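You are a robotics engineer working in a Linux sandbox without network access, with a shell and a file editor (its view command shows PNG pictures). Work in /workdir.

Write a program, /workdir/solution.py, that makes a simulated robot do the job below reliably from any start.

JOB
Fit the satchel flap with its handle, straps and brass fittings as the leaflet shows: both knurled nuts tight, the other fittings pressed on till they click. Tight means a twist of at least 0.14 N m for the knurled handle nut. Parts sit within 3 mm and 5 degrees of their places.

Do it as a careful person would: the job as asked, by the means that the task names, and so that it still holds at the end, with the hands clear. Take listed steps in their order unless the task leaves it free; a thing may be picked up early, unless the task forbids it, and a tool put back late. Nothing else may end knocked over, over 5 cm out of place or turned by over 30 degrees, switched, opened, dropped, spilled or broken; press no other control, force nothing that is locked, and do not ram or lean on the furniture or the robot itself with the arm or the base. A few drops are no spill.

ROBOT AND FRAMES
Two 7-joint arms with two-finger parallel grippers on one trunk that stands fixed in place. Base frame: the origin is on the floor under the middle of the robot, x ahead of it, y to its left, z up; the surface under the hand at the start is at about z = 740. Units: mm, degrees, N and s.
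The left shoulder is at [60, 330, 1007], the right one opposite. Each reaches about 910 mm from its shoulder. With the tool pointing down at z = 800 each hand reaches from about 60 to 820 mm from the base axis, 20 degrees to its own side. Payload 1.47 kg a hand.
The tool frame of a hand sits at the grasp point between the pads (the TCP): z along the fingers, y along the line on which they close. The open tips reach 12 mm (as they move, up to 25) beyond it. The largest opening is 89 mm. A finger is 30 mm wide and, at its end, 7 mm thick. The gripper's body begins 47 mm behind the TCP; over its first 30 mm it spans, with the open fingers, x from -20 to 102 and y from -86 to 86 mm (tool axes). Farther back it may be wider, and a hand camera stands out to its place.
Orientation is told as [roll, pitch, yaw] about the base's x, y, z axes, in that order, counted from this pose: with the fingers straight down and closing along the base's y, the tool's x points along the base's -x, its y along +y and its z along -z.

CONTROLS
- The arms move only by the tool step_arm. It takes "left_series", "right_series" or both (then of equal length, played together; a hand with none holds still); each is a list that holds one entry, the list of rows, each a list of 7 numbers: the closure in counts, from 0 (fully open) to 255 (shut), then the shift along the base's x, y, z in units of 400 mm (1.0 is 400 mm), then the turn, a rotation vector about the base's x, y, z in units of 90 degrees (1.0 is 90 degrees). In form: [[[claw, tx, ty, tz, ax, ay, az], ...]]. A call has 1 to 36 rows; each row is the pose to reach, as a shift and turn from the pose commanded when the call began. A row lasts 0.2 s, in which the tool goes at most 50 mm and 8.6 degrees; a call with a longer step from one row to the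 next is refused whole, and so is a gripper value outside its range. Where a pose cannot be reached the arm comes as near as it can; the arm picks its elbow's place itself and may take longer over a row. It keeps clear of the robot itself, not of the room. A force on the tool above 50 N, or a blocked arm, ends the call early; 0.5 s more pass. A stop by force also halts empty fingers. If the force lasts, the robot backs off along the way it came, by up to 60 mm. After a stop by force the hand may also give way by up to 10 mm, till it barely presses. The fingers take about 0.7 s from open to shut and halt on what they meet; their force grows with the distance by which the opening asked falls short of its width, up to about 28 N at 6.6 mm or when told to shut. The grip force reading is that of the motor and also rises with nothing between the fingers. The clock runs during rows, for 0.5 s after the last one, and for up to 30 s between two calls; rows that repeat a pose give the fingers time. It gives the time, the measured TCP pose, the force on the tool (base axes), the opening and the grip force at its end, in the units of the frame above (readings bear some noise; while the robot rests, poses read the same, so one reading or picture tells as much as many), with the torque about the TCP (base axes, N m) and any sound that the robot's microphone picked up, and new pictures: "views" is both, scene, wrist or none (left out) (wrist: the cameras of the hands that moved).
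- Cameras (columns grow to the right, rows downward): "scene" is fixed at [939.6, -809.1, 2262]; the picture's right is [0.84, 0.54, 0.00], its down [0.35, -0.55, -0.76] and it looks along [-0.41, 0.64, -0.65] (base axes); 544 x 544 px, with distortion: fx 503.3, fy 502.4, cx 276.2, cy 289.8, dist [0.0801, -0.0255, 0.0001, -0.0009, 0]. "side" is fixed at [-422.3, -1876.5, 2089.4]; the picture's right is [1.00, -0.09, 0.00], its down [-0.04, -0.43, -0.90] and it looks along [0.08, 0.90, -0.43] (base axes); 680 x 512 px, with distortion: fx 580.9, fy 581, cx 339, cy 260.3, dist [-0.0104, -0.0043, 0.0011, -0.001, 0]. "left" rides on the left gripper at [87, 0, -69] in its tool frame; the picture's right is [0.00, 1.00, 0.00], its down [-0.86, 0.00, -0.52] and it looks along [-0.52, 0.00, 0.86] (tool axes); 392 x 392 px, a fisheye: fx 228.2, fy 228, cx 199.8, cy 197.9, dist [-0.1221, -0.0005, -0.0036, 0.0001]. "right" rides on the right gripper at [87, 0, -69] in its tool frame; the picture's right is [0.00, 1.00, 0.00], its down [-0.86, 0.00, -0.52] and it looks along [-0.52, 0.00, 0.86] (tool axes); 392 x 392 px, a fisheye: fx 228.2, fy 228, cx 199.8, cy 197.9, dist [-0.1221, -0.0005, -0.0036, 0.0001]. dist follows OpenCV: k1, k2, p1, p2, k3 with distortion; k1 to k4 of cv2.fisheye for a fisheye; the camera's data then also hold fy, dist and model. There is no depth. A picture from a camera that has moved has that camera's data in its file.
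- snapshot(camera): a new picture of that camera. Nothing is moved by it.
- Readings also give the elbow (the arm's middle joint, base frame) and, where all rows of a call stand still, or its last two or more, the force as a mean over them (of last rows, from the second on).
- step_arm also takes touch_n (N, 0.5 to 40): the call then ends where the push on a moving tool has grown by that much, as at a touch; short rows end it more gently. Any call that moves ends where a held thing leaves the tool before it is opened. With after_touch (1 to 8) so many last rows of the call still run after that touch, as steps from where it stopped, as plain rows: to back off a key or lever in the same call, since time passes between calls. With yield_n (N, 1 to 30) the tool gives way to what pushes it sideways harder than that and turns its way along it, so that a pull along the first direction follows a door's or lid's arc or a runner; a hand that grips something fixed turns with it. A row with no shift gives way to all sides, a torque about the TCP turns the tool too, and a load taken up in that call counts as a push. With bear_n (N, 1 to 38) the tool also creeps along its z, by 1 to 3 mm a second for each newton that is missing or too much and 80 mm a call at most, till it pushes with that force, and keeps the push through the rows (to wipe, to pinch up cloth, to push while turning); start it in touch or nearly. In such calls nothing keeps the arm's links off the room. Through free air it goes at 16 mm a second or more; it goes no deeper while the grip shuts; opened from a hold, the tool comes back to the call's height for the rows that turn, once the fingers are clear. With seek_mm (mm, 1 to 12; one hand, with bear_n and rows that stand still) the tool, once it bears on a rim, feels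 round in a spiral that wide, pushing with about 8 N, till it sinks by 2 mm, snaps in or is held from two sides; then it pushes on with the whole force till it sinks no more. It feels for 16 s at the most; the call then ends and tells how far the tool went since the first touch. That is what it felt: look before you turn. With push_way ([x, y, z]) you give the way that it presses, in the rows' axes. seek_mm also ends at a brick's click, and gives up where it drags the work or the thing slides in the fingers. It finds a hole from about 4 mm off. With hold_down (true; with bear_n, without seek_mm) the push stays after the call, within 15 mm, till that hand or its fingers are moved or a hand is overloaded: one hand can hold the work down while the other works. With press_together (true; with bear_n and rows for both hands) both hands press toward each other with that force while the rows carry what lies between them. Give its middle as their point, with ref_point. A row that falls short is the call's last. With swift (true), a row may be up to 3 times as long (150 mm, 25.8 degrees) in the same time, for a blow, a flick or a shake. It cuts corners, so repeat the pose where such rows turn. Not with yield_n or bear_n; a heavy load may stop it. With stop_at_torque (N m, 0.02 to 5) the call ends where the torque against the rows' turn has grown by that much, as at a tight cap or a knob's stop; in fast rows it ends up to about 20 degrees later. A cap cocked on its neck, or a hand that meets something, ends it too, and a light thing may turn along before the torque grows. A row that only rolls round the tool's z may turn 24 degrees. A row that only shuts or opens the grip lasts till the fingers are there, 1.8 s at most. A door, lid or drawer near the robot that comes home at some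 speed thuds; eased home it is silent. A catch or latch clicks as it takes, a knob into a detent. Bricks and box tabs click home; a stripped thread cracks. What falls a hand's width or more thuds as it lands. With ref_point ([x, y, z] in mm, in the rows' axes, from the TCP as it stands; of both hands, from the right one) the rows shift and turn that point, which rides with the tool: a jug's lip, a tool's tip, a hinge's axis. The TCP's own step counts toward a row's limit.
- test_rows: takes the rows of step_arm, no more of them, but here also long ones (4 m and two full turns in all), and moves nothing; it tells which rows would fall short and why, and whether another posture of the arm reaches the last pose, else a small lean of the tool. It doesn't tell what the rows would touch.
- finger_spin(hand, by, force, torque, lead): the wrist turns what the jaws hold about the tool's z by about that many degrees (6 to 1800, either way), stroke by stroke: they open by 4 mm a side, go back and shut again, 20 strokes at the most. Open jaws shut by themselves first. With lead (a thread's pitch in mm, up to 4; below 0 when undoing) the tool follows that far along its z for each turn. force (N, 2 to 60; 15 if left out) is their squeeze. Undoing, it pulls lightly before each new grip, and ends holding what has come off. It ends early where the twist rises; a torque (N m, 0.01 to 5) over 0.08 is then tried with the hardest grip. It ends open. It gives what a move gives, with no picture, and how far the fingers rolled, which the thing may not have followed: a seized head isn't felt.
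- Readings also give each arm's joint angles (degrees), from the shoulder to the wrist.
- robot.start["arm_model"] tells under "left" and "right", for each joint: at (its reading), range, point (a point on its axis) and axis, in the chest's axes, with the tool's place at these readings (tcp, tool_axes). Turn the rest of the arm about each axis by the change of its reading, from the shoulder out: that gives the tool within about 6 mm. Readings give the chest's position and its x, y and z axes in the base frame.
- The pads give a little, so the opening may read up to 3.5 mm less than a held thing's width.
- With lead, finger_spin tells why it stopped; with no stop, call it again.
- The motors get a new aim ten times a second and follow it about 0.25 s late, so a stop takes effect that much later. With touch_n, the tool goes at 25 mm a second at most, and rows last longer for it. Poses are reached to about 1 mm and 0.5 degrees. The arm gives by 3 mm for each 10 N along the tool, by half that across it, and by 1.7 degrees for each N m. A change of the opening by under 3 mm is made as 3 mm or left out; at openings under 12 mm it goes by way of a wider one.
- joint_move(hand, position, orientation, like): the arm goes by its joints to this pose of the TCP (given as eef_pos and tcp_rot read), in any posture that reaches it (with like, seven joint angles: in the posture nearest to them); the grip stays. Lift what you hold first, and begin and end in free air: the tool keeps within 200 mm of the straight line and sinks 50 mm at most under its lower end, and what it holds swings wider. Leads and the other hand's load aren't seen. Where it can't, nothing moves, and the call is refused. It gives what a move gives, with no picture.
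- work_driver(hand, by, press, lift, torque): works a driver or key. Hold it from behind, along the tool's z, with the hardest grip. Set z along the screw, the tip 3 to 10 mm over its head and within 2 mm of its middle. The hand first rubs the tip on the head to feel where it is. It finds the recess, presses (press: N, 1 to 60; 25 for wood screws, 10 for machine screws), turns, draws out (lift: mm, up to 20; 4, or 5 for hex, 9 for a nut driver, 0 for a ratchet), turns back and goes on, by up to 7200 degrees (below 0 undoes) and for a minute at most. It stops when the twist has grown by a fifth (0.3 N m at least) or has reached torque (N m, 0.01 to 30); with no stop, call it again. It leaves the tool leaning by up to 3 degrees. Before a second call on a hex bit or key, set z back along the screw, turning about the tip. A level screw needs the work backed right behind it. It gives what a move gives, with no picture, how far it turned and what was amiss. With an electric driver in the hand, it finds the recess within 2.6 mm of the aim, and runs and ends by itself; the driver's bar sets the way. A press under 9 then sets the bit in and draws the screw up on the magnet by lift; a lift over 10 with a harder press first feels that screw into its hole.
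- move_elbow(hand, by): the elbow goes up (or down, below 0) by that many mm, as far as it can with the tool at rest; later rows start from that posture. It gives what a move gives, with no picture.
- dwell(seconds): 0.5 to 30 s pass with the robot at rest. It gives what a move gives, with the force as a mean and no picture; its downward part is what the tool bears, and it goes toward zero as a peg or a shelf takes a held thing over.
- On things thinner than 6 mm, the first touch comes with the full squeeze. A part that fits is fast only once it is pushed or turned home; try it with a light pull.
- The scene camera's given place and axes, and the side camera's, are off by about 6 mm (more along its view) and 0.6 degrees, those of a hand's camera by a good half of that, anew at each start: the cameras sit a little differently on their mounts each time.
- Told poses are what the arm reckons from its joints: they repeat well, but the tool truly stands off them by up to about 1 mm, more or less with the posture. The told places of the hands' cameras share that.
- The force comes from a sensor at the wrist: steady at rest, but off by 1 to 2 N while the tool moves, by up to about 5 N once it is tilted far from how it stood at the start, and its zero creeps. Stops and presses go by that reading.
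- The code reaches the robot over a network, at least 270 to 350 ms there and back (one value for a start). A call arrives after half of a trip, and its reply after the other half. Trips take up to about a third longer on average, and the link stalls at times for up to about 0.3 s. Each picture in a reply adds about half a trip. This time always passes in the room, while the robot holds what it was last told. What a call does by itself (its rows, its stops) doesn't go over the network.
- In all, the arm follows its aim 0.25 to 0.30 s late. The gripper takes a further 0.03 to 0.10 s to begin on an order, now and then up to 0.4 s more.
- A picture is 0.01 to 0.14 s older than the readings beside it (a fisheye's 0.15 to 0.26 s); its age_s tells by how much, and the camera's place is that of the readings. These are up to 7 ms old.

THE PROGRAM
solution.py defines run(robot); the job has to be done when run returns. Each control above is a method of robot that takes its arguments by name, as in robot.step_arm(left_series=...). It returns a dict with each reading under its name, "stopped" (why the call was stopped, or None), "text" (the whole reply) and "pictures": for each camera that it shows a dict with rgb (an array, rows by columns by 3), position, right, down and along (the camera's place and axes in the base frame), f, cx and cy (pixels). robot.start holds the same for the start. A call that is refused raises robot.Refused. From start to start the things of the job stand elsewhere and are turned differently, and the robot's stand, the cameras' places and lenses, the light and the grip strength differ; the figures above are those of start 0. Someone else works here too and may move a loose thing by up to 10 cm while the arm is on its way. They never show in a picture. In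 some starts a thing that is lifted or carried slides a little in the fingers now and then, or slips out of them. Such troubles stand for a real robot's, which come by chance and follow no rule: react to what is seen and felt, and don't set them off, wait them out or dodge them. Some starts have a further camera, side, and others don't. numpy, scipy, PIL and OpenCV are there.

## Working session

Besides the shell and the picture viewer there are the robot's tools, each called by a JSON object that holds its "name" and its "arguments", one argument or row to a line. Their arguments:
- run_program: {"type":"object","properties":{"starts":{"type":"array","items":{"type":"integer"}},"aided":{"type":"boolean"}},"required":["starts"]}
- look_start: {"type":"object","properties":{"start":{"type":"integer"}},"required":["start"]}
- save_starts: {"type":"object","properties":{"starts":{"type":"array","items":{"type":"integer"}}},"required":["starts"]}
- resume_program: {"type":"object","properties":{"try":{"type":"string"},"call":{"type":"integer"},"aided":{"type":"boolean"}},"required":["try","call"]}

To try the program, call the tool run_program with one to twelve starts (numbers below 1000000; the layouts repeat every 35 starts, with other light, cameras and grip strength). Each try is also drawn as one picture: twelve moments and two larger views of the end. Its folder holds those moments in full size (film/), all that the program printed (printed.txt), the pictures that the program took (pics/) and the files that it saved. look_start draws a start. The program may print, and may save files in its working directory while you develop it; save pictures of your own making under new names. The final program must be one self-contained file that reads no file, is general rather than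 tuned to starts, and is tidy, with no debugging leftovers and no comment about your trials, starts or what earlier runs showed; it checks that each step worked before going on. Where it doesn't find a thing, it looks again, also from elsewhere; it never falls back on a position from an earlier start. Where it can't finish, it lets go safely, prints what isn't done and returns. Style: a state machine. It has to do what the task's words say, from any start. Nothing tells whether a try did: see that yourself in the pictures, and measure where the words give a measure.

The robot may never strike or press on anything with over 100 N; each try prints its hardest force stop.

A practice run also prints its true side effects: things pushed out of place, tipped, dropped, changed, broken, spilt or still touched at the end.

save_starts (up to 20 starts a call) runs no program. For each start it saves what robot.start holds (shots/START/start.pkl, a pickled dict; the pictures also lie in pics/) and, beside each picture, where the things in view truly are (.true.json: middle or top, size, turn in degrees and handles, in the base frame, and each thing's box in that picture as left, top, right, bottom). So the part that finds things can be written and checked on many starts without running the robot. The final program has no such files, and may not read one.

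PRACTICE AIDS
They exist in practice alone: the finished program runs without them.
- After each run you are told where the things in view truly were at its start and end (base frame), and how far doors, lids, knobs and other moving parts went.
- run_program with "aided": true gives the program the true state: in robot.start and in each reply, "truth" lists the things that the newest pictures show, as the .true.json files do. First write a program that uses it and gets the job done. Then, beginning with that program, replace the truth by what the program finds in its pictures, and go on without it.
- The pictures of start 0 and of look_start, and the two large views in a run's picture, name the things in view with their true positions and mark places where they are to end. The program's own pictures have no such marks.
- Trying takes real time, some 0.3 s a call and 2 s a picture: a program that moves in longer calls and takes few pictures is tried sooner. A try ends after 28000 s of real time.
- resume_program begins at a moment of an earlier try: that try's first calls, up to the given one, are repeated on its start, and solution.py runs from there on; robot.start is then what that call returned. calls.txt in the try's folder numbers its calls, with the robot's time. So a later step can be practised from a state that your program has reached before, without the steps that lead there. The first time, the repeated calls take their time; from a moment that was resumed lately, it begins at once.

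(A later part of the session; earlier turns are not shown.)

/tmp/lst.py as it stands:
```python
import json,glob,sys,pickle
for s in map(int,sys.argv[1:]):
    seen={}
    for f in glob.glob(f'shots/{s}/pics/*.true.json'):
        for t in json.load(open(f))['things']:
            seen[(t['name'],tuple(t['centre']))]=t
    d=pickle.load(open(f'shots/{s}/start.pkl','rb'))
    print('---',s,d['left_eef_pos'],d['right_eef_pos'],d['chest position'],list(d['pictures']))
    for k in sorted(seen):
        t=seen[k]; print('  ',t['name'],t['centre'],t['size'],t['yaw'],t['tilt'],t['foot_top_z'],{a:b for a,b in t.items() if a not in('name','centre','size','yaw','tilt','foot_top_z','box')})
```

View /tmp/a.png

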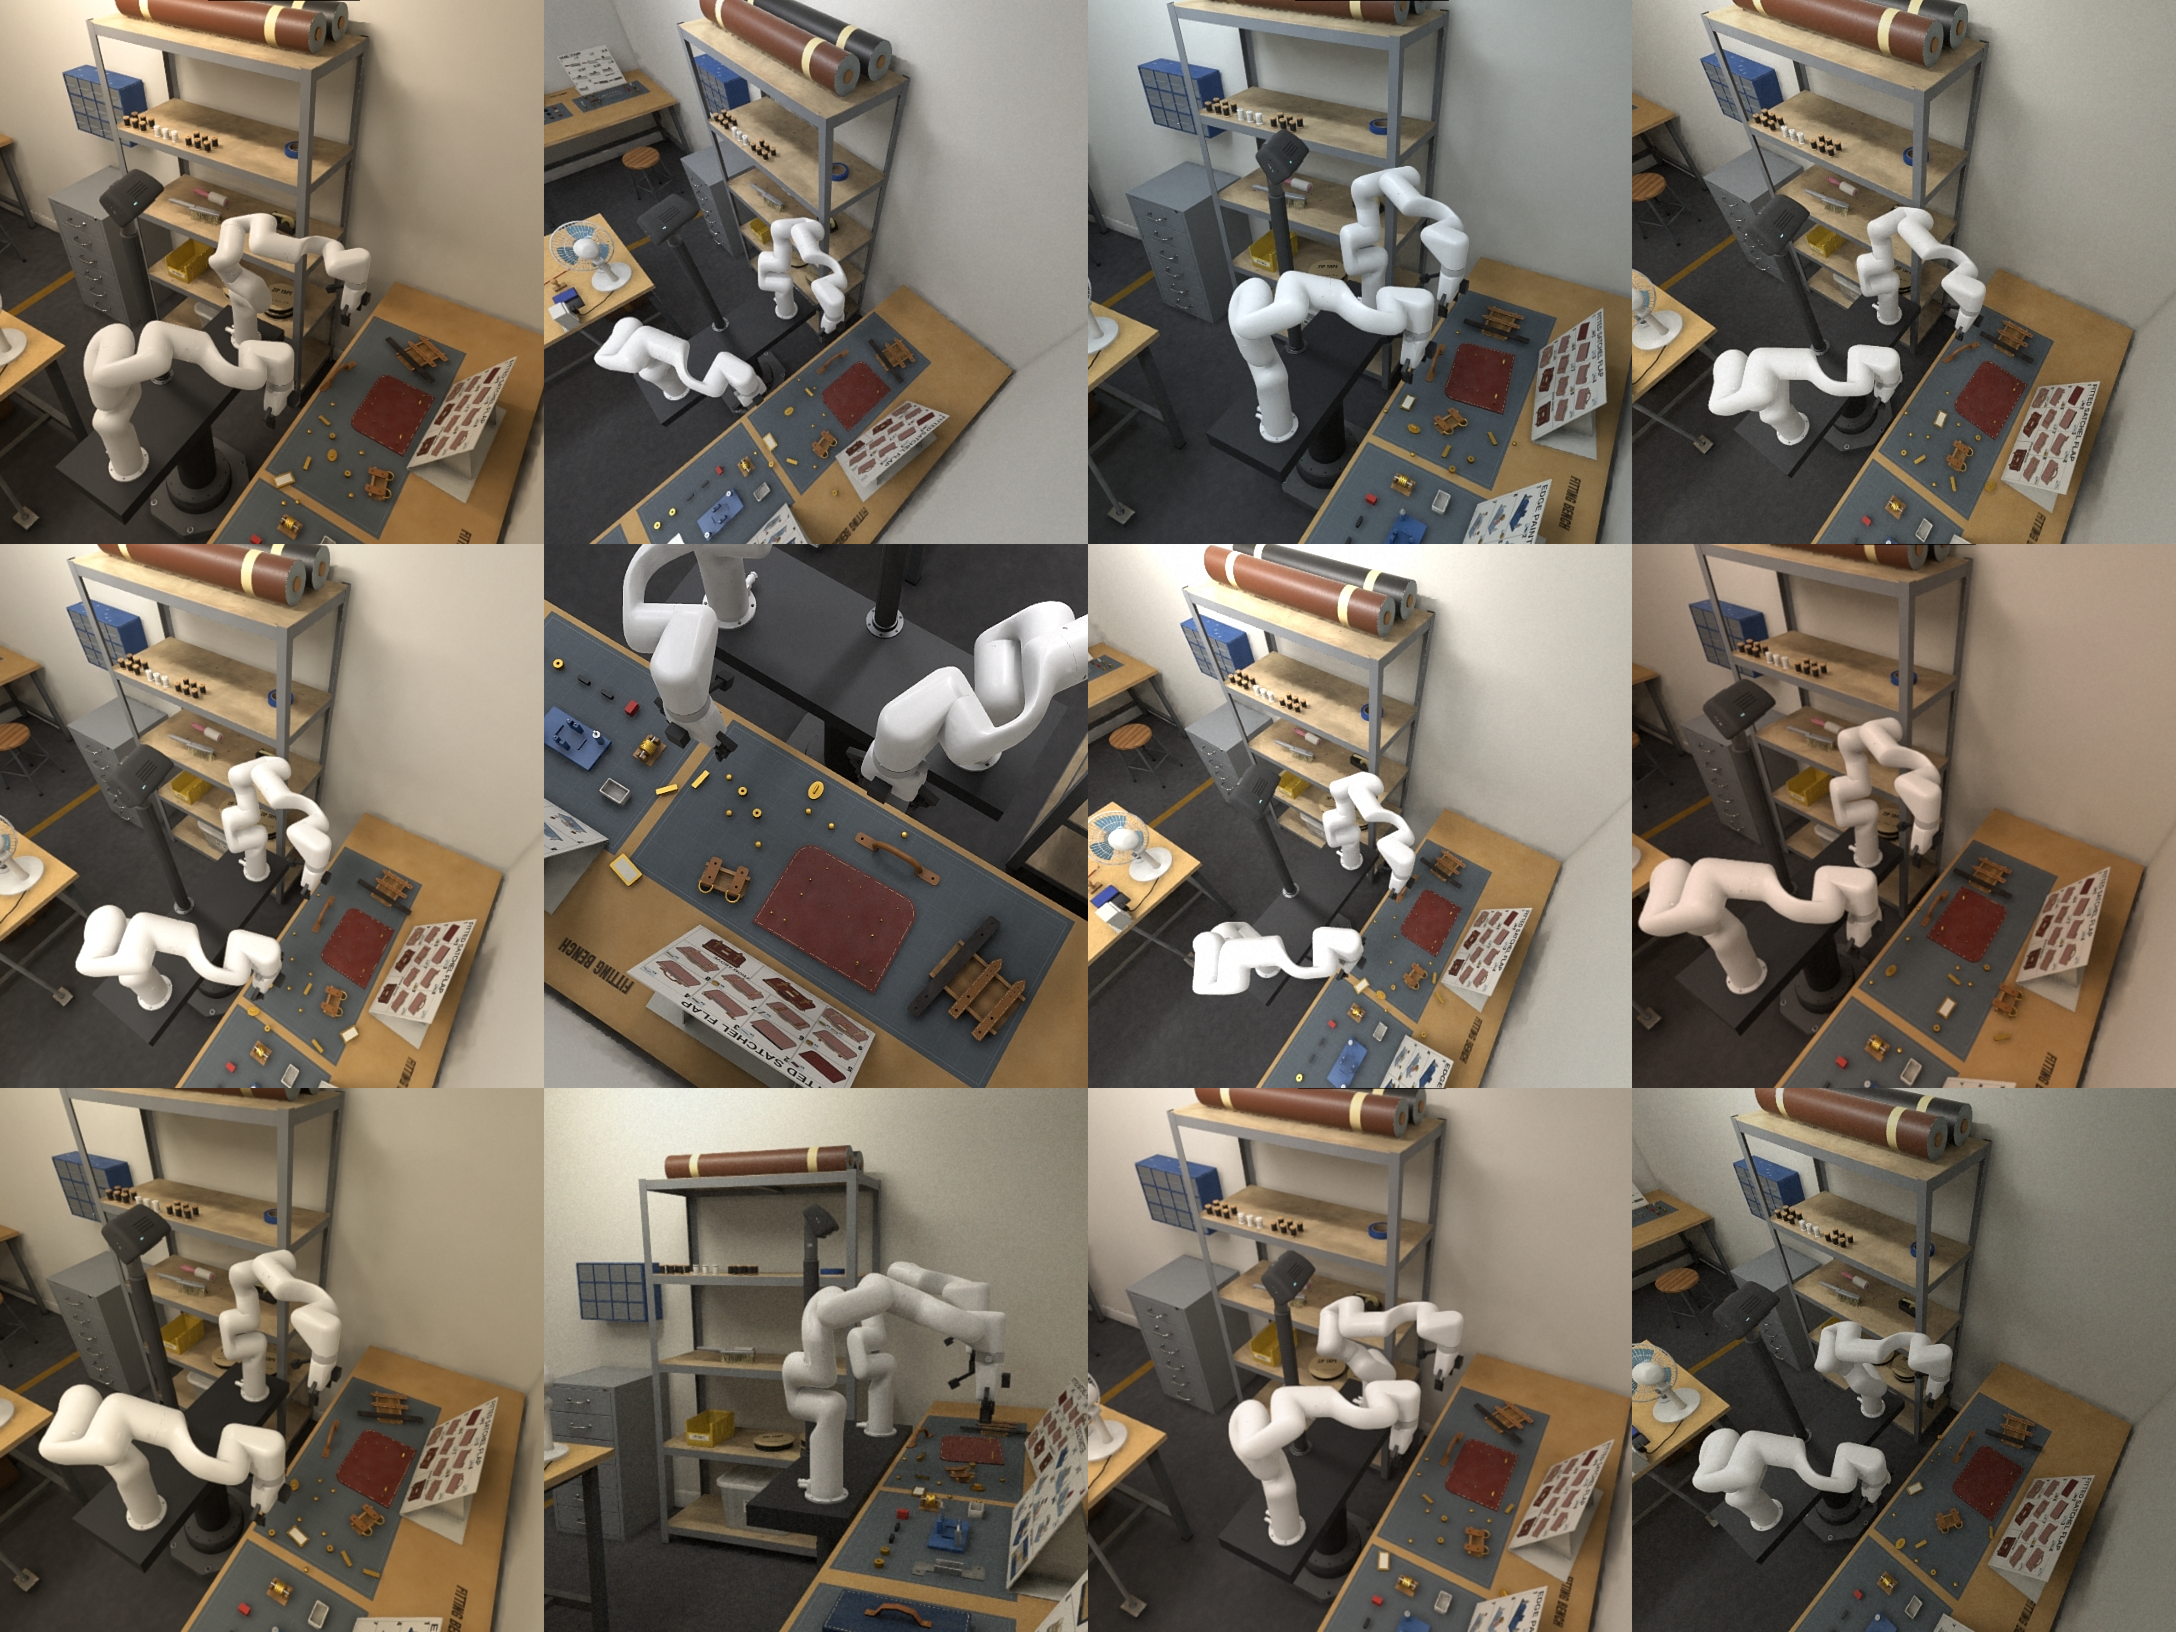

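```bash
mkdir -p /workdir/dev; cd /workdir/dev; cat > cam.py <<'E'
import json, numpy as np, cv2
from PIL import Image
def load(path):
    p=json.load(open(path[:-4]+'.json'))
    for k in ('position','right','down','along','dist'):
        if k in p: p[k]=np.array(p[k],float)
    p['rgb']=np.array(Image.open(path).convert('RGB'))
    return p
def axes(p): return np.array([p['right'],p['down'],p['along']])
def project(p,X):
    X=np.asarray(X,float); c=(X-p['position'])@axes(p).T
    d=p['dist']
    if p['model']=='fisheye':
        r=np.hypot(c[...,0],c[...,1])+1e-12; t=np.arctan2(r,c[...,2]); t2=t*t
        td=t*(1+t2*(d[0]+t2*(d[1]+t2*(d[2]+t2*d[3]))))
        x=c[...,0]/r*td; y=c[...,1]/r*td
    else:
        x=c[...,0]/c[...,2]; y=c[...,1]/c[...,2]; r2=x*x+y*y
        k=1+r2*(d[0]+r2*(d[1]+r2*d[4]))
        x,y=x*k+2*d[2]*x*y+d[3]*(r2+2*x*x), y*k+d[2]*(r2+2*y*y)+2*d[3]*x*y
    return np.stack([p['f']*x+p['cx'],p['fy']*y+p['cy']],-1)
def ray(p,uv):
    uv=np.asarray(uv,float); x=(uv[...,0]-p['cx'])/p['f']; y=(uv[...,1]-p['cy'])/p['fy']; d=p['dist']
    if p['model']=='fisheye':
        td=np.hypot(x,y)+1e-12; t=td.copy()
        for _ in range(20):
            t2=t*t; t=td/(1+t2*(d[0]+t2*(d[1]+t2*(d[2]+t2*d[3]))))
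        c=np.stack([x/td*np.sin(t),y/td*np.sin(t),np.cos(t)],-1)
    else:
        u=cv2.undistortPoints(np.stack([x,y],-1).reshape(-1,1,2),np.eye(3),d).reshape(uv.shape)
        c=np.concatenate([u,np.ones(u.shape[:-1]+(1,))],-1); c/=np.linalg.norm(c,axis=-1,keepdims=True)
    return c@axes(p)
def onplane(p,uv,z):
    r=ray(p,uv); t=(z-p['position'][2])/r[...,2]
    return p['position']+r*t[...,None]
def ortho(p,c,z,half,res,yaw=0):
    hx,hy=half if np.ndim(half) else (half,half)
    a=np.arange(-hx,hx,res)+res/2; b=np.arange(-hy,hy,res)+res/2
    A,B=np.meshgrid(a,-b); cs,sn=np.cos(np.radians(yaw)),np.sin(np.radians(yaw))
    X=np.stack([c[0]+cs*A-sn*B,c[1]+sn*A+cs*B,np.full_like(A,z)],-1)
    uv=project(p,X).astype(np.float32)
    return cv2.remap(p['rgb'],uv[...,0],uv[...,1],cv2.INTER_CUBIC)
def triang(ps,uvs):
    A=np.zeros((3,3));b=np.zeros(3)
    for p,uv in zip(ps,uvs):
        r=ray(p,np.array(uv,float));M=np.eye(3)-np.outer(r,r);A+=M;b+=M@p['position']
    return np.linalg.solve(A,b)
E
python3 -c "
from cam import *
s=load('../shots/0/pics/000_scene.png'); d=load('../shots/0/pics/000_side.png')
f=lambda u,v:(270+u/4-.5,300+v/4-.5)
for uv in [(550,672),(783,810),(945,442)]: print(onplane(s,np.array(f(*uv)),740))
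print(triang([s,d],[f(987,227),(580,233)]),triang([s,d],[f(812,597),(629,264)]))
"
cd /workdir; for s in 4 5 6 7 8 9 10 11 12 13 14 15 16 17 18 19; do python3 /tmp/lst.py $s | grep -E "^---|flap"; done
```

```text
[824.52620154 164.01143989 740.        ]
[1014.16683972  153.20916255  740.        ]
[1035.79249212  569.12939836  740.        ]
[992.36369332 593.80476544 989.40410529] [ 966.90776724  125.96505067 1048.36213555]
--- 4 [402.6, 228.4, 1056.7] [445.8, -124.5, 989.9] [-0.1, -0.0, 1006.8] ['scene', 'right', 'left', 'side']
   satchel flap [620.0, 268.0, 753.0] [290.0, 210.0, 25.0] -91.0 0 [740.0, 765.0] {}
--- 5 [378.5, 266.3, 1082.6] [454.8, -85.0, 1016.3] [-0.0, -0.2, 1007.1] ['scene', 'right', 'left', 'side']
   satchel flap [546.0, 278.0, 753.0] [290.0, 210.0, 25.0] -88.0 0 [740.0, 765.0] {}
--- 6 [424.7, 184.2, 1070.3] [430.4, -168.7, 1059.6] [-0.2, -0.1, 1007.1] ['scene', 'right', 'left', 'side']
   satchel flap [589.0, 268.0, 753.0] [290.0, 210.0, 25.0] -90.0 0 [740.0, 765.0] {}
--- 7 [412.2, 209.5, 1072.1] [440.3, -143.0, 1038.1] [0.0, -0.0, 1007.0] ['scene', 'right', 'left', 'side']
   satchel flap [590.0, 276.0, 753.0] [290.0, 210.0, 25.0] 90.0 0 [740.0, 765.0] {}
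--- 8 [435.2, 157.1, 1067.2] [475.2, -229.5, 984.0] [-0.2, -0.1, 1007.1] ['scene', 'right', 'left', 'side']
   satchel flap [653.0, 233.0, 753.0] [290.0, 210.0, 25.0] -94.0 0 [740.0, 765.0] {}
--- 9 [418.0, 198.6, 1048.5] [491.1, -225.6, 993.5] [-0.0, -0.0, 1007.0] ['scene', 'right', 'left', 'side']
   satchel flap [414.0, 229.0, 753.0] [290.0, 210.0, 25.0] -84.0 0 [740.0, 765.0] {}
--- 10 [368.0, 280.9, 1083.6] [378.9, -99.3, 1081.5] [0.1, -0.1, 1007.0] ['scene', 'right', 'left', 'side']
   satchel flap [579.0, 222.0, 753.0] [290.0, 210.0, 25.0] -90.0 0 [740.0, 765.0] {}
--- 11 [410.6, 366.8, 1082.9] [458.8, -61.2, 1023.0] [-0.2, -0.2, 1007.0] ['scene', 'right', 'left', 'side']
   satchel flap [713.0, 347.0, 753.0] [290.0, 210.0, 25.0] -91.0 0 [740.0, 765.0] {}
--- 12 [449.8, 197.6, 994.5] [422.2, -188.3, 1067.4] [-0.0, 0.0, 1007.0] ['scene', 'right', 'left', 'side']
   satchel flap [545.0, 197.0, 753.0] [290.0, 210.0, 25.0] -99.0 0 [740.0, 765.0] {}
--- 13 [456.8, 309.4, 984.4] [491.3, -88.7, 979.9] [-0.2, 0.0, 1007.0] ['scene', 'right', 'left', 'side']
   satchel flap [641.0, 277.0, 753.0] [290.0, 210.0, 25.0] -78.0 0 [740.0, 765.0] {}
--- 14 [413.5, 207.6, 1043.4] [479.6, -158.3, 978.8] [0.2, -0.0, 1007.1] ['scene', 'right', 'left', 'side']
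   satchel flap [663.0, 241.0, 753.0] [290.0, 210.0, 25.0] -86.0 0 [740.0, 765.0] {}
--- 15 [488.7, 240.1, 996.8] [375.2, -111.7, 1073.1] [-0.0, -0.1, 1006.9] ['scene', 'right', 'left', 'side']
   satchel flap [643.0, 236.0, 753.0] [290.0, 210.0, 25.0] -92.0 0 [740.0, 765.0] {}
--- 16 [386.0, 254.3, 1065.3] [432.2, -165.9, 1075.1] [-0.1, 0.1, 1006.7] ['scene', 'right', 'left', 'side']
   satchel flap [671.0, 287.0, 753.0] [290.0, 210.0, 25.0] -96.0 0 [740.0, 765.0] {}
--- 17 [400.4, 231.7, 1062.9] [428.0, -175.2, 998.5] [0.0, -0.1, 1007.0] ['scene', 'right', 'left', 'side']
   satchel flap [649.0, 210.0, 753.0] [290.0, 210.0, 25.0] -89.0 0 [740.0, 765.0] {}
--- 18 [493.1, 204.8, 987.2] [422.7, -188.3, 1019.2] [0.0, 0.1, 1007.1] ['scene', 'right', 'left', 'side']
   satchel flap [662.0, 231.0, 753.0] [290.0, 210.0, 25.0] -90.0 0 [740.0, 765.0] {}
--- 19 [457.8, 282.9, 1006.8] [451.3, -104.1, 1023.0] [0.0, 0.1, 1007.0] ['scene', 'right', 'left', 'side']
   satchel flap [598.0, 273.0, 753.0] [290.0, 210.0, 25.0] -97.0 0 [740.0, 765.0] {}
```

```bash
cd /workdir/dev; cat > base.py <<'E'
import numpy as np, cv2, json, pickle
from scipy.spatial.transform import Rotation as Rot
R0=np.diag([-1.,1.,-1.])
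def rpy2R(rpy): return Rot.from_euler('xyz',rpy,degrees=True).as_matrix()@R0
class Arm:
    def __init__(s,robot,hand):
        s.r=robot; s.h=hand; s.claw=0; s.last=robot.start
    @property
    def pos(s): return np.array(s.last[s.h+'_eef_pos'],float)
    @property
    def R(s): return rpy2R(s.last[s.h+'_tcp_rot'])
    def rows(s,rows,**k):
        s.last=s.r.step_arm(**{s.h+'_series':[rows]},**k); return s.last
    def go(s,p,rpy=None,step=45,astep=8,claw=None,hold=1,**k):
        if claw is not None: s.claw=claw
        d=np.array(p,float)-s.pos
        rv=np.zeros(3) if rpy is None else Rot.from_matrix(rpy2R(rpy)@s.R.T).as_rotvec(degrees=True)
        n=int(max(1,np.ceil(np.linalg.norm(d)/step),np.ceil(np.linalg.norm(rv)/astep)))
        rows=[[s.claw,*(d*min(i,n)/n/400),*(rv*min(i,n)/n/90)] for i in range(1,n+1+hold)]
        rows=[[float(v) for v in r] for r in rows]
        o=s.rows(rows,**k)
        print(s.h,'go',np.round(p,1),rpy,'->',o[s.h+'_eef_pos'],o[s.h+'_tcp_rot'],o[s.h+'_ft_force'],o['stopped'],o['time'])
        return o
E
cat > e1.py <<'E'
def run(robot):
    L=Arm(robot,'left')
    print(dir(robot))
    o=L.go([600,370,1030],[0,-45,0],views='wrist'); print(o['text']); print(o.keys())
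    for z,x in ((1000,800),(930,765),(860,720)):
        ys=(520,420,320,220) if z!=930 else (220,320,420,520)
        for y in ys:
            L.go([x,y,z],[0,-50,0],views='wrist',hold=2)
    L.go([600,370,1000],[0,0,0],views='wrist')
E
cat base.py e1.py > ../solution.py
```

```text
(no output)
```

{"name": "run_program", "arguments": {
  "starts": [0],
  "aided": true
}}

```text
start 0: the program ran to its end; ended at 30 s after 14 calls; force stops 0; side effects: none; picture: runs/002_start0/film.png
truly, at the start (base frame, mm): satchel flap middle [705.0, 327.0, 753.0], turned -92.0 degrees; handle bar middle [668.0, 582.0, 756.0], turned -27.0 degrees; pointed strap middle [696.0, 635.0, 756.0], turned -117.0 degrees; pointed strap middle [724.0, 688.0, 756.0], turned -117.0 degrees; ring tab middle [772.0, 74.0, 758.0], turned 15.0 degrees; ring tab middle [787.0, 16.0, 758.0], turned 15.0 degrees; rolled handle middle [469.0, 365.0, 765.0], turned 77.0 degrees; knurled handle nut middle [681.0, 18.0, 748.0], turned -6.0 degrees; strap keeper middle [522.0, 156.0, 744.0], turned -16.0 degrees; knurled handle nut middle [576.0, 113.0, 748.0], turned -29.0 degrees; strap keeper middle [552.0, -18.0, 744.0], turned 101.0 degrees; rivet cap middle [592.0, -144.0, 745.0], turned -18.0 degrees; rivet cap middle [514.0, 235.0, 745.0], turned -162.0 degrees; rivet cap middle [558.0, -171.0, 745.0], turned 103.0 degrees; rivet cap middle [500.0, 90.0, 745.0], turned 18.0 degrees; oval turn lock middle [608.0, 52.0, 749.0], turned 110.0 degrees
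truly, at the end (base frame, mm): satchel flap middle [705.0, 327.0, 753.0], turned -92.0 degrees; handle bar middle [668.0, 582.0, 756.0], turned -27.0 degrees; pointed strap middle [696.0, 635.0, 756.0], turned -117.0 degrees; pointed strap middle [724.0, 688.0, 756.0], turned -117.0 degrees; ring tab middle [772.0, 74.0, 758.0], turned 15.0 degrees; ring tab middle [787.0, 16.0, 758.0], turned 15.0 degrees; rolled handle middle [469.0, 365.0, 765.0], turned 77.0 degrees; knurled handle nut middle [681.0, 18.0, 748.0], turned -6.0 degrees; strap keeper middle [522.0, 156.0, 744.0], turned -16.0 degrees; knurled handle nut middle [576.0, 113.0, 748.0], turned -29.0 degrees; strap keeper middle [552.0, -18.0, 744.0], turned 101.0 degrees; rivet cap middle [592.0, -144.0, 745.0], turned -18.0 degrees; rivet cap middle [514.0, 235.0, 745.0], turned -162.0 degrees; rivet cap middle [558.0, -171.0, 745.0], turned 103.0 degrees; rivet cap middle [720.0, -36.0, 745.0], turned 104.0 degrees; rivet cap middle [500.0, 90.0, 745.0], turned 18.0 degrees
: [0.1, -0.4, -0.4]
left_wrist_torque: [0.03, -0.03, 0.04]
left_gripper_width: 88.9
left_gripper_force: 0.2
left_joint angles: [-65.4, -20.6, 61.2, 133.9, 62.1, 18.9, 128.5]
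left_elbow: [68.9, 239.1, 1290.1]
right_eef_pos: [460.7, -44.4, 983.0]
right_tcp_rot: [0.0, 0.0, 0.0]
right_ft_force: [-0.3, 0.7, 0.3]
right_wrist_torque: [-0.1, -0.05, 0.01]
right_gripper_width: 88.9
right_gripper_force: 0.0
right_joint angles: [20.9, 3.8, 15.0, 109.9, -1.1, 66.4, -143.7]
right_elbow: [120.9, -292.1, 1295.9]
left joints allow a turn about the tool's z of: [360.0, -50.0]
chest position: [0.0, 0.0, 1007.0]
chest axes: [[1.0, 0.0, 0.0], [0.0, 1.0, 0.0], [0.0, 0.0, 1.0]]
dict_keys(['stopped', 'text', 'time', 'left_eef_pos', 'left_tcp_rot', 'left_ft_force', 'left_wrist_torque', 'left_gripper_width', 'left_gripper_force', 'left_joint angles', 'left_elbow', 'right_eef_pos', 'right_tcp_rot', 'right_ft_force', 'right_wrist_torque', 'right_gripper_width', 'right_gripper_force', 'right_joint angles', 'right_elbow', "left joints allow a turn about the tool's z of", 'chest position', 'chest axes', 'truth', 'pictures'])
left go [ 800  520 1000] [0, -50, 0] -> [800.7, 520.3, 999.5] [0.3, -49.8, -0.4] [0.2, -0.4, -0.2] None 5.0
left go [ 800  420 1000] [0, -50, 0] -> [799.4, 420.4, 1001.0] [-0.1, -50.0, 0.1] [-0.1, -0.3, -0.2] None 7.0
left go [ 800  320 1000] [0, -50, 0] -> [800.2, 320.1, 999.4] [-0.1, -49.9, 0.1] [0.2, -0.3, -0.1] None 8.9
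left go [ 800  220 1000] [0, -50, 0] -> [799.8, 219.3, 1000.1] [0.0, -50.3, 0.0] [0.2, -0.6, -0.3] None 10.9
left go [765 220 930] [0, -50, 0] -> [765.1, 219.9, 929.9] [-0.2, -50.0, 0.0] [0.1, -0.4, -0.3] None 12.7
left go [765 320 930] [0, -50, 0] -> [765.4, 319.3, 931.0] [0.1, -50.0, 0.0] [0.1, -0.4, -0.4] None 14.6
left go [765 420 930] [0, -50, 0] -> [765.1, 420.4, 928.9] [0.1, -50.0, 0.0] [0.2, -0.8, -0.3] None 16.6
left go [765 520 930] [0, -50, 0] -> [765.2, 519.6, 929.7] [0.0, -49.9, 0.0] [0.3, -0.7, -0.4] None 18.6
left go [720 520 860] [0, -50, 0] -> [719.7, 520.6, 859.9] [0.0, -49.9, 0.0] [-0.2, -0.4, -0.4] None 20.4
left go [720 420 860] [0, -50, 0] -> [719.9, 420.2, 860.6] [0.0, -49.9, 0.0] [-0.1, -0.4, -0.5] None 22.3
left go [720 320 860] [0, -50, 0] -> [719.9, 320.1, 859.7] [0.3, -50.3, -0.3] [-0.1, -0.4, -0.3] None 24.3
left go [720 220 860] [0, -50, 0] -> [719.4, 220.0, 859.9] [-0.4, -49.8, 0.2] [0.1, -0.2, -0.4] None 26.2
left go [ 600  370 1000] [0, 0, 0] -> [599.8, 369.8, 1000.5] [0.2, -0.2, 0.2] [-0.2, -0.3, -0.3] None 29.9
```

```bash
cd /workdir; ls runs/002_start0 runs/002_start0/*/; head -c 1500 runs/002_start0/printed.txt; cat runs/002_start0/calls.txt | head -5
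```

```text
runs/002_start0:
calls.txt
film
film.png
pics
printed.txt
solution.py

runs/002_start0/film/:
00_0s.png
01_5s.png
02_5s.png
03_11s.png
04_11s.png
05_17s.png
06_17s.png
07_22s.png
08_22s.png
09_30s.png
10_30s.png
11_30s.png

runs/002_start0/pics/:
000_left.json
000_left.png
000_right.json
000_right.png
000_scene.json
000_scene.png
000_side.json
000_side.png
001_left.json
001_left.png
002_left.json
002_left.png
004_left.json
004_left.png
005_left.json
005_left.png
006_left.json
006_left.png
008_left.json
008_left.png
009_left.json
009_left.png
010_left.json
010_left.png
012_left.json
012_left.png
013_left.json
013_left.png
014_left.json
014_left.png
016_left.json
016_left.png
017_left.json
017_left.png
018_left.json
018_left.png
['Refused', '__class__', '__delattr__', '__dict__', '__dir__', '__doc__', '__eq__', '__firstlineno__', '__format__', '__ge__', '__getattr__', '__getattribute__', '__getstate__', '__gt__', '__hash__', '__init__', '__init_subclass__', '__le__', '__lt__', '__module__', '__ne__', '__new__', '__reduce__', '__reduce_ex__', '__repr__', '__setattr__', '__sizeof__', '__static_attributes__', '__str__', '__subclasshook__', '__weakref__', '_answer', '_n', 'start']
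left go [ 600  370 1030] [0, -45, 0] -> [599.4, 369.9, 1030.3] [-0.2, -45.1, 0.3] [0.1, -0.4, -0.4] None 2.1
time: 2.1
left_eef_pos: [599.4, 369.9, 1030.3]
left_tcp_rot: [-0.2, -45.1, 0.3]
left_ft_force: [0.1, -0.4, -0.4]
left_wrist_torque: [0.03, -0.03, 0.04]
left_gripper_width: 88.9
left_gripper_force: 0.2
left_joint angles: [-65.4, -20.6, 61.2, 133.9, 62.1, 18.9, 128.5]
left_elbow: [68.9, 239.1, 1290.1]
right_eef_pos: [460.7, -44.4, 983.0]
right_tcp_rot: [0.0, 0.0, 0.0]
right_ft_force: [-0.3, 0.7, 0.3]
right_wrist_torque: [-0.1, -0.05, 0.01]
right_gripper_width: 88.9
right_gripper_force: 0.0
right_joint angles: [20.9, 3.8, 15.0, 109.9, -1.1, 66.4, -143.7]
right_elbow: [120.9, -292.1, 1295.9]
left joints allow a turn about the tool's z of: [360.0, -50.0]
chest position: [0.0, 0.0, 1007.0]
chest axes: [[1.0, 0.0, 0.0], [0.0, 1.0, 0.0], [0.0, 0.0, 1.0]]
dict_keys(['stopped', 'text', 'time', 'left_eef_pos', 'left_tcp_rot', 'left_ft_force', 'left_wrist_torque', 'left_gripper_width', 'left_gripper_force', 'left_joint angles', 'lef1 2.1 s step_arm
2 5.0 s step_arm
3 7.0 s step_arm
4 8.9 s step_arm
5 10.9 s step_arm
```

View /workdir/runs/002_start0/film.png

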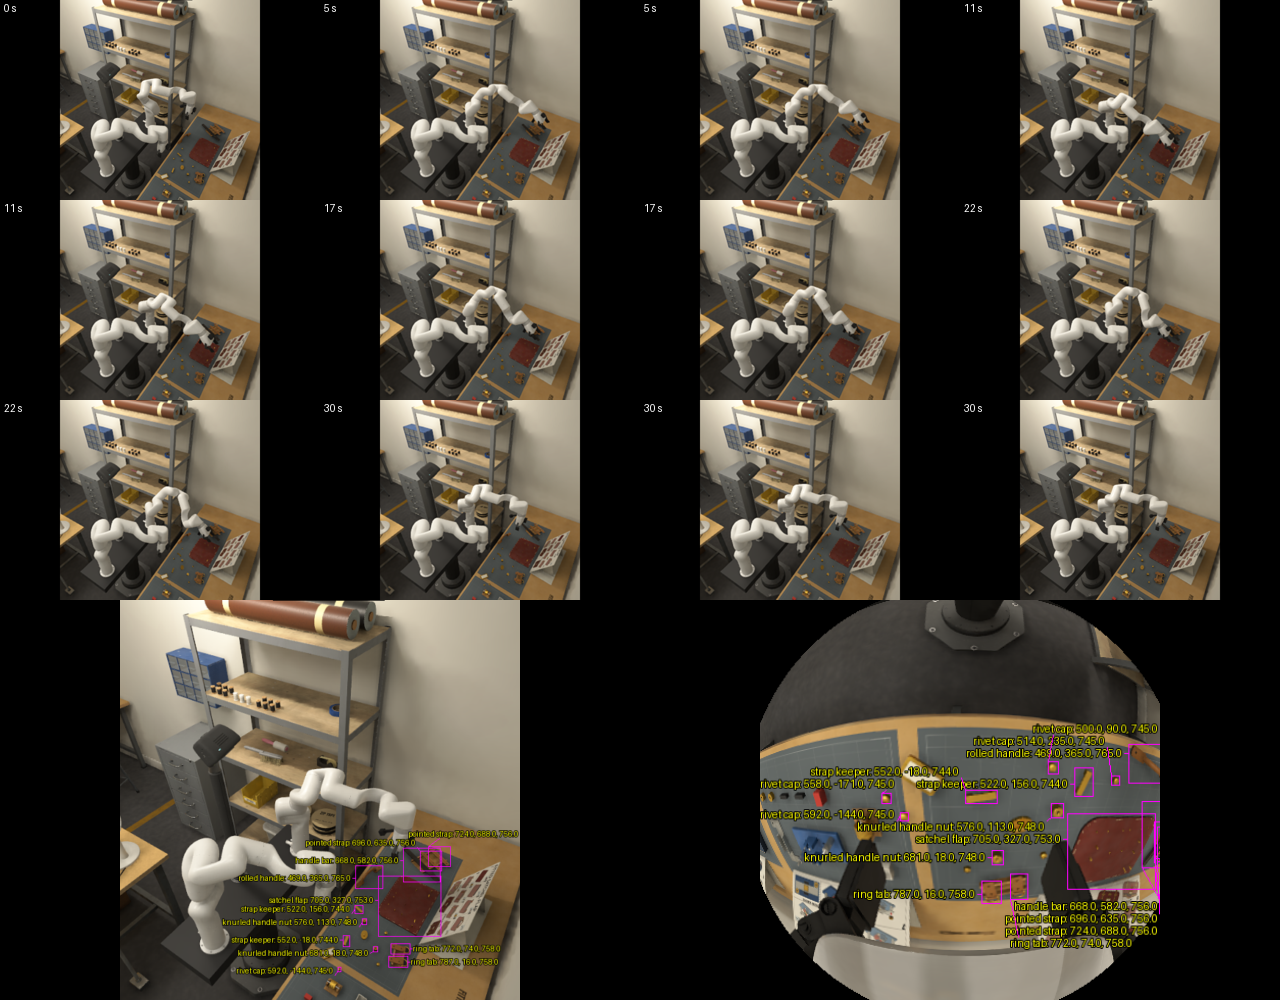

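```bash
cd /workdir; python3 -c "
from PIL import Image
import glob
fs=sorted(glob.glob('runs/002_start0/pics/0*_left.png'))[2:14]
W=Image.new('RGB',(500*4,500*3))
for i,f in enumerate(fs):
    W.paste(Image.open(f).rotate(180).resize((500,500),Image.LANCZOS),(500*(i%4),500*(i//4)))
W.save('/tmp/a.png')
"
```

```text
(no output)
```

View /tmp/a.png

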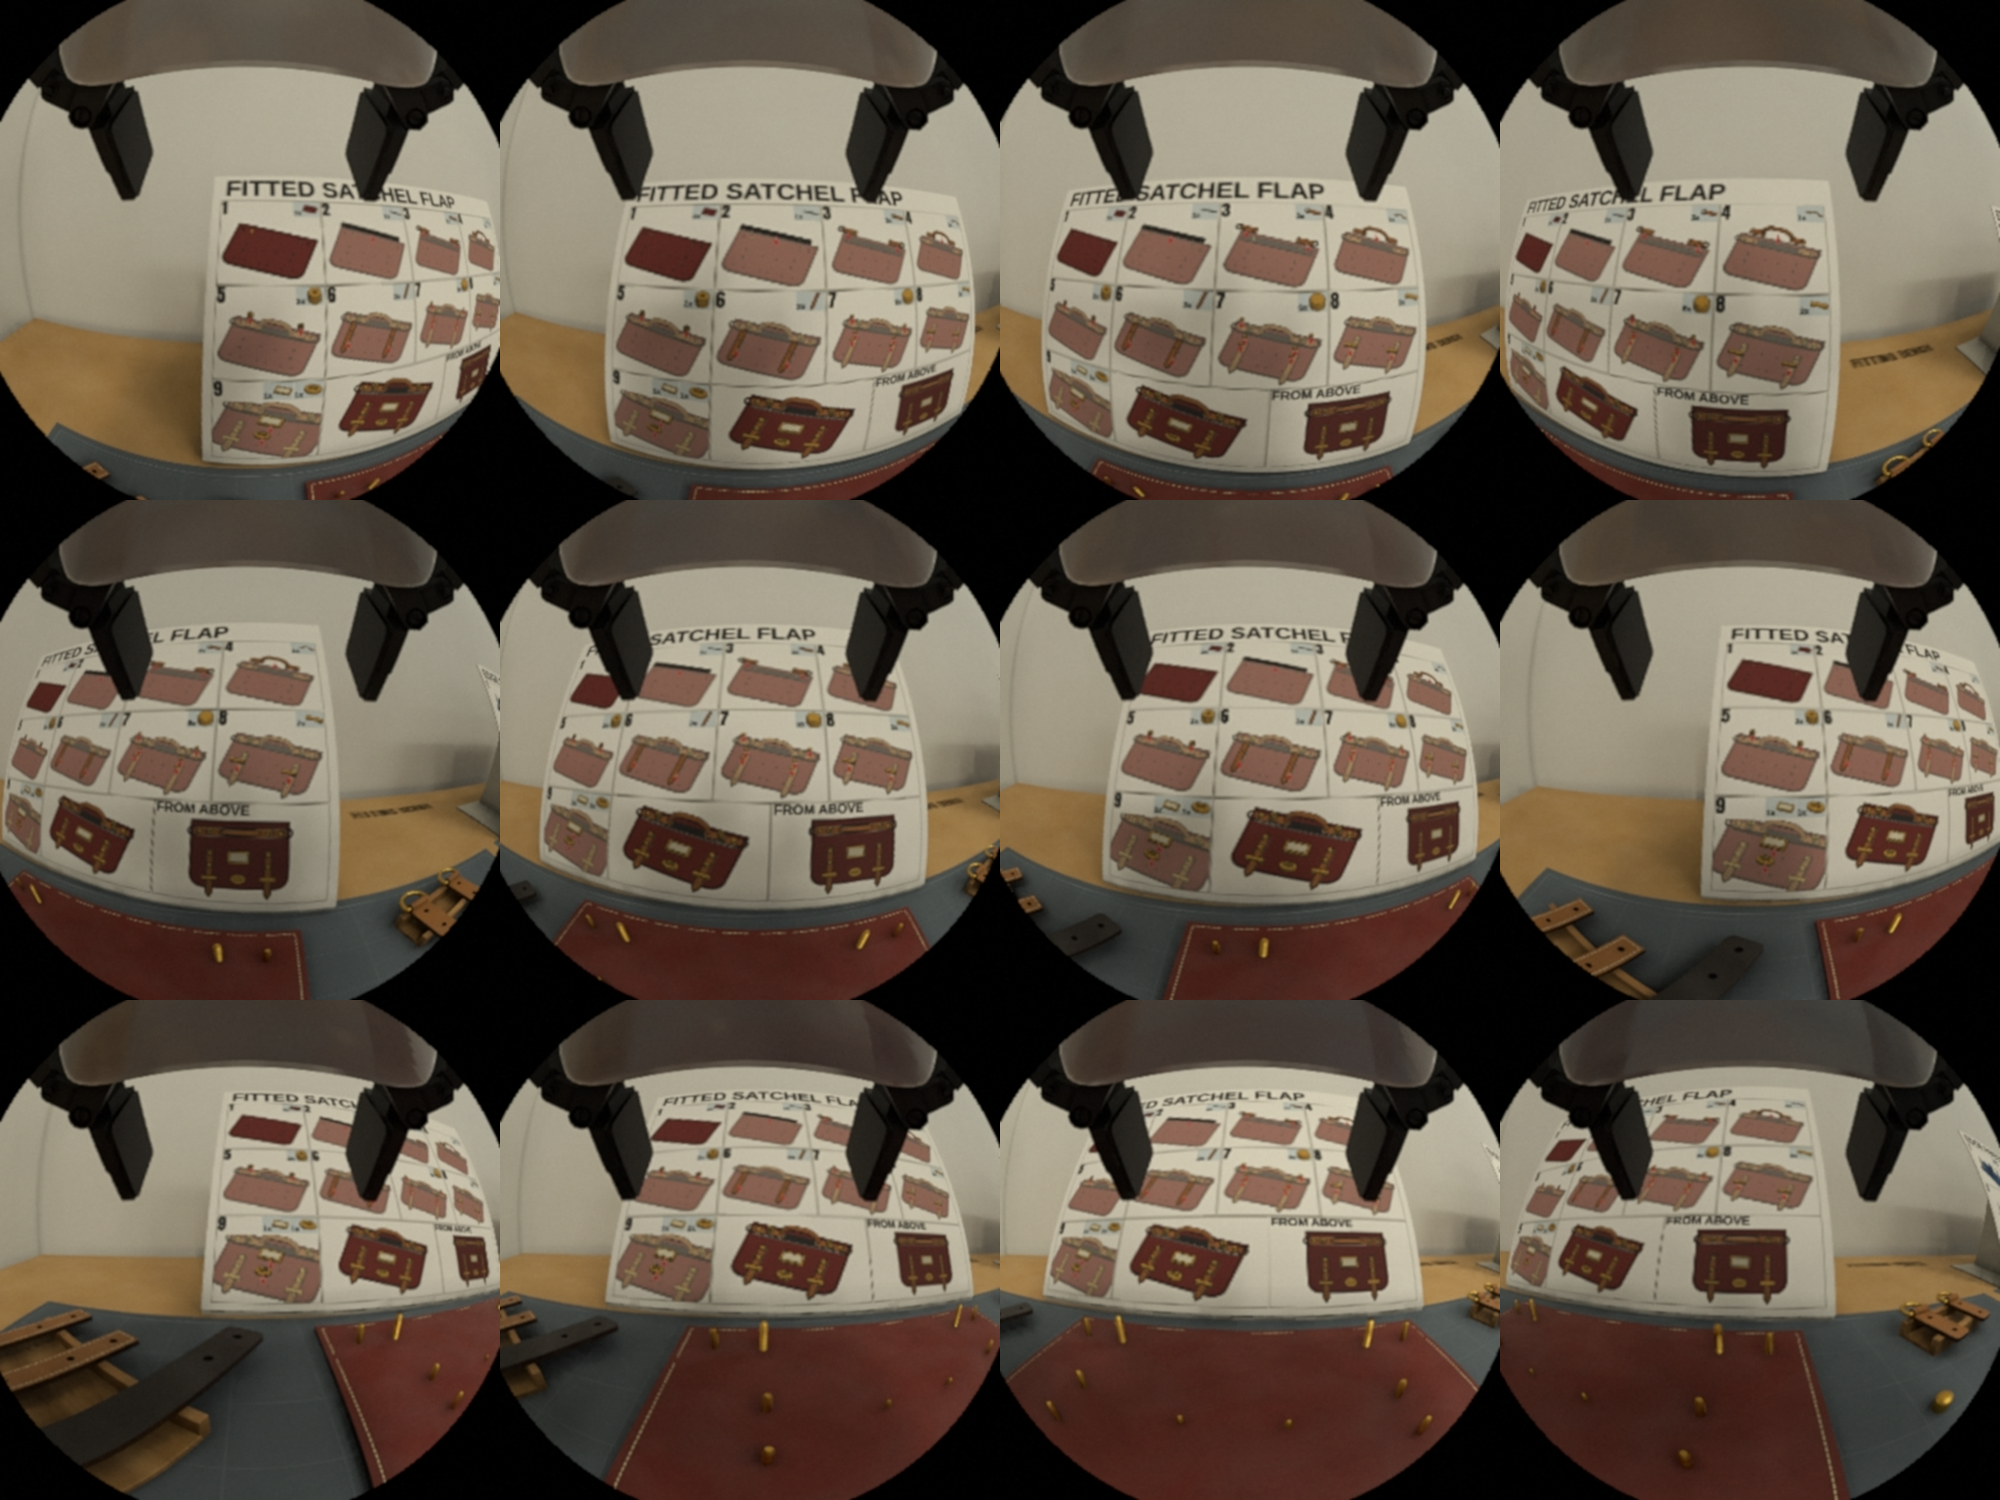

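```bash
cd /workdir/dev; python3 -c "
from cam import *
import glob
fs=sorted(glob.glob('../runs/002_start0/pics/0*_left.png'))[2:14]
P=[load(f) for f in fs]
def uv(i,x,y):
    x-=500*(i%4); y-=500*(i//4)
    return (391-(x*392/500-.5+.39),391-(y*392/500-.5+.39))
def T(*a): print(triang([P[i] for i,x,y in a],[uv(*b) for b in a]).round(1))
T((0,215,177),(1,627,191),(7,1722,627),(8,225,1093))
T((3,1830,181),(2,1406,188),(4,319,626),(11,1809,1089))
T((0,203,459),(7,1702,894),(8,202,1311),(9,607,1306))
T((3,1827,470),(4,337,908),(11,1835,1316),(10,1423,1309))
"; cat ../runs/002_start0/pics/004_left.json
```

```text
[988.3 546.9 998.4]
[ 978.8  129.4 1003. ]
[859.9 559.1 739.5]
[830.9 139.1 741.5]
{"position": [690.3, 419.0, 979.3], "right": [0.0002, 1.0, -0.0006], "down": [0.1538, 0.0005, 0.9881], "along": [0.9881, -0.0002, -0.1538], "f": 228.2, "cx": 199.8, "cy": 197.9, "fy": 228.0, "dist": [-0.1221, -0.0005, -0.0036, 0.0001], "model": "fisheye", "age_s": 0.157}
```

```bash
cd /workdir/dev; cat > e2.py <<'E'
def camto(A,c,rpy,**k):
    R=rpy2R(rpy); return A.go(np.array(c)-R@np.array([87,0,-69.]),rpy,views='wrist',hold=2,**k)
def run(robot):
    L=Arm(robot,'left'); Rr=Arm(robot,'right')
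    L.go([600,370,1030],[0,-45,0])
    n=np.array([-.87,0,.49]); up=np.array([.49,0,.87])
    for j,s in enumerate((222,135,60)):
        ys=[495,395,295,195]
        for y in (ys if j%2==0 else ys[::-1]):
            c=np.array([838+(y-350)*.05,y,740])+up*(s-25)+n*110
            camto(L,c,[0,-62,0])
    L.go([650,370,950],[0,0,0])
    # flap close ups
    for x in (740,670,600):
        for y in (430,380,327,275,225):
            camto(L,[x-40,y,880],[0,0,0])
    L.go([650,370,950],[0,0,0])
E
cat base.py e2.py > ../solution.py
```

```text
(no output)
```

{"name": "run_program", "arguments": {
  "starts": [0],
  "aided": true
}}

```text
start 0: the program ran to its end; ended at 59 s after 30 calls; force stops 0; side effects: none; picture: runs/003_start0/film.png
truly, at the start (base frame, mm): satchel flap middle [705.0, 327.0, 753.0], turned -92.0 degrees; handle bar middle [668.0, 582.0, 756.0], turned -27.0 degrees; pointed strap middle [696.0, 635.0, 756.0], turned -117.0 degrees; pointed strap middle [724.0, 688.0, 756.0], turned -117.0 degrees; ring tab middle [772.0, 74.0, 758.0], turned 15.0 degrees; ring tab middle [787.0, 16.0, 758.0], turned 15.0 degrees; rolled handle middle [469.0, 365.0, 765.0], turned 77.0 degrees; knurled handle nut middle [681.0, 18.0, 748.0], turned -6.0 degrees; strap keeper middle [522.0, 156.0, 744.0], turned -16.0 degrees; knurled handle nut middle [576.0, 113.0, 748.0], turned -29.0 degrees; strap keeper middle [552.0, -18.0, 744.0], turned 101.0 degrees; rivet cap middle [592.0, -144.0, 745.0], turned -18.0 degrees; rivet cap middle [514.0, 235.0, 745.0], turned -162.0 degrees; rivet cap middle [558.0, -171.0, 745.0], turned 103.0 degrees; rivet cap middle [500.0, 90.0, 745.0], turned 18.0 degrees; oval turn lock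 middle [608.0, 52.0, 749.0], turned 110.0 degrees
truly, at the end (base frame, mm): satchel flap middle [705.0, 327.0, 753.0], turned -92.0 degrees; handle bar middle [668.0, 582.0, 756.0], turned -27.0 degrees; pointed strap middle [696.0, 635.0, 756.0], turned -117.0 degrees; pointed strap middle [724.0, 688.0, 756.0], turned -117.0 degrees; ring tab middle [772.0, 74.0, 758.0], turned 15.0 degrees; ring tab middle [787.0, 16.0, 758.0], turned 15.0 degrees; rolled handle middle [469.0, 365.0, 765.0], turned 77.0 degrees; knurled handle nut middle [681.0, 18.0, 748.0], turned -6.0 degrees; strap keeper middle [522.0, 156.0, 744.0], turned -16.0 degrees; knurled handle nut middle [576.0, 113.0, 748.0], turned -29.0 degrees; strap keeper middle [552.0, -18.0, 744.0], turned 101.0 degrees; rivet cap middle [592.0, -144.0, 745.0], turned -18.0 degrees; rivet cap middle [514.0, 235.0, 745.0], turned -162.0 degrees; rivet cap middle [558.0, -171.0, 745.0], turned 103.0 degrees; rivet cap middle [720.0, -36.0, 745.0], turned 104.0 degrees; rivet cap middle [500.0, 90.0, 745.0], turned 18.0 degrees
, -62.1, 0.3] [0.2, -0.6, -0.4] None 15.2
left go [900.2 395.  934. ] [0, -62, 0] -> [899.9, 395.2, 934.3] [-0.4, -62.1, 0.3] [0.3, -0.5, -0.4] None 17.2
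left go [905.2 495.  934. ] [0, -62, 0] -> [905.3, 494.3, 934.2] [0.4, -61.8, -0.5] [-0.1, -0.4, -0.4] None 19.2
left go [868.5 495.  868.8] [0, -62, 0] -> [868.1, 495.6, 868.6] [0.3, -62.3, -0.3] [0.1, -0.4, -0.4] None 20.9
left go [863.5 395.  868.8] [0, -62, 0] -> [863.9, 395.1, 868.8] [0.0, -61.9, 0.2] [0.1, -0.2, -0.5] None 22.9
left go [858.5 295.  868.8] [0, -62, 0] -> [858.2, 294.8, 868.4] [0.0, -61.9, 0.2] [0.3, -0.5, -0.4] None 24.9
left go [853.5 195.  868.8] [0, -62, 0] -> [853.4, 194.9, 868.8] [-0.2, -61.9, 0.2] [0.2, -0.4, -0.6] None 26.9
left go [650 370 950] [0, 0, 0] -> [649.2, 370.0, 950.3] [-0.2, -0.1, 0.0] [-0.2, -0.2, -0.5] None 30.6
left go [787. 430. 811.] [0, 0, 0] -> [775.8, 423.9, 823.3] [0.0, -0.2, 0.0] [0.1, -0.7, -0.4] None 32.5
left go [787. 380. 811.] [0, 0, 0] -> [778.7, 403.4, 816.7] [-0.2, -0.2, 0.0] [0.0, -0.2, 0.1] None 34.0
left go [787. 327. 811.] [0, 0, 0] -> [783.5, 344.4, 812.6] [-0.1, -0.3, -0.1] [0.1, -0.4, 0.5] None 35.4
left go [787. 275. 811.] [0, 0, 0] -> [783.4, 321.5, 812.1] [0.0, -0.3, 0.0] [0.1, -0.5, 0.2] None 36.8
left go [787. 225. 811.] [0, 0, 0] -> [782.2, 289.8, 811.6] [0.1, -0.3, -0.1] [0.0, -0.1, -0.1] None 38.2
left go [717. 430. 811.] [0, 0, 0] -> [716.4, 430.6, 811.4] [-0.1, -0.2, 0.1] [-0.3, 0.0, -0.1] None 40.6
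left go [717. 380. 811.] [0, 0, 0] -> [717.2, 379.5, 810.9] [-0.1, 0.4, -0.1] [-0.2, -0.1, 0.0] None 42.3
left go [717. 327. 811.] [0, 0, 0] -> [716.8, 327.5, 810.6] [0.2, 0.0, 0.1] [-0.2, 0.2, 0.0] None 44.1
left go [717. 275. 811.] [0, 0, 0] -> [717.1, 274.9, 811.0] [0.0, 0.0, 0.1] [0.0, -0.2, -0.1] None 45.9
left go [717. 225. 811.] [0, 0, 0] -> [716.7, 225.2, 811.0] [0.0, 0.0, 0.0] [0.0, -0.3, 0.2] None 47.6
left go [647. 430. 811.] [0, 0, 0] -> [647.3, 430.0, 811.5] [-0.1, -0.1, -0.1] [-0.1, -0.3, 0.1] None 50.0
left go [647. 380. 811.] [0, 0, 0] -> [647.2, 379.7, 810.7] [-0.1, -0.1, -0.1] [-0.1, -0.2, -0.2] None 51.8
left go [647. 327. 811.] [0, 0, 0] -> [647.1, 326.8, 810.9] [-0.1, -0.1, -0.1] [0.0, -0.1, -0.1] None 53.5
left go [647. 275. 811.] [0, 0, 0] -> [646.5, 275.5, 810.9] [0.3, 0.2, 0.0] [0.2, -0.2, -0.2] None 55.3
left go [647. 225. 811.] [0, 0, 0] -> [647.5, 224.7, 811.5] [-0.1, -0.1, 0.1] [0.0, -0.1, -0.2] None 57.1
left go [650 370 950] [0, 0, 0] -> [649.3, 370.8, 950.5] [-0.1, -0.1, 0.1] [0.0, -0.3, -0.1] None 59.2
```

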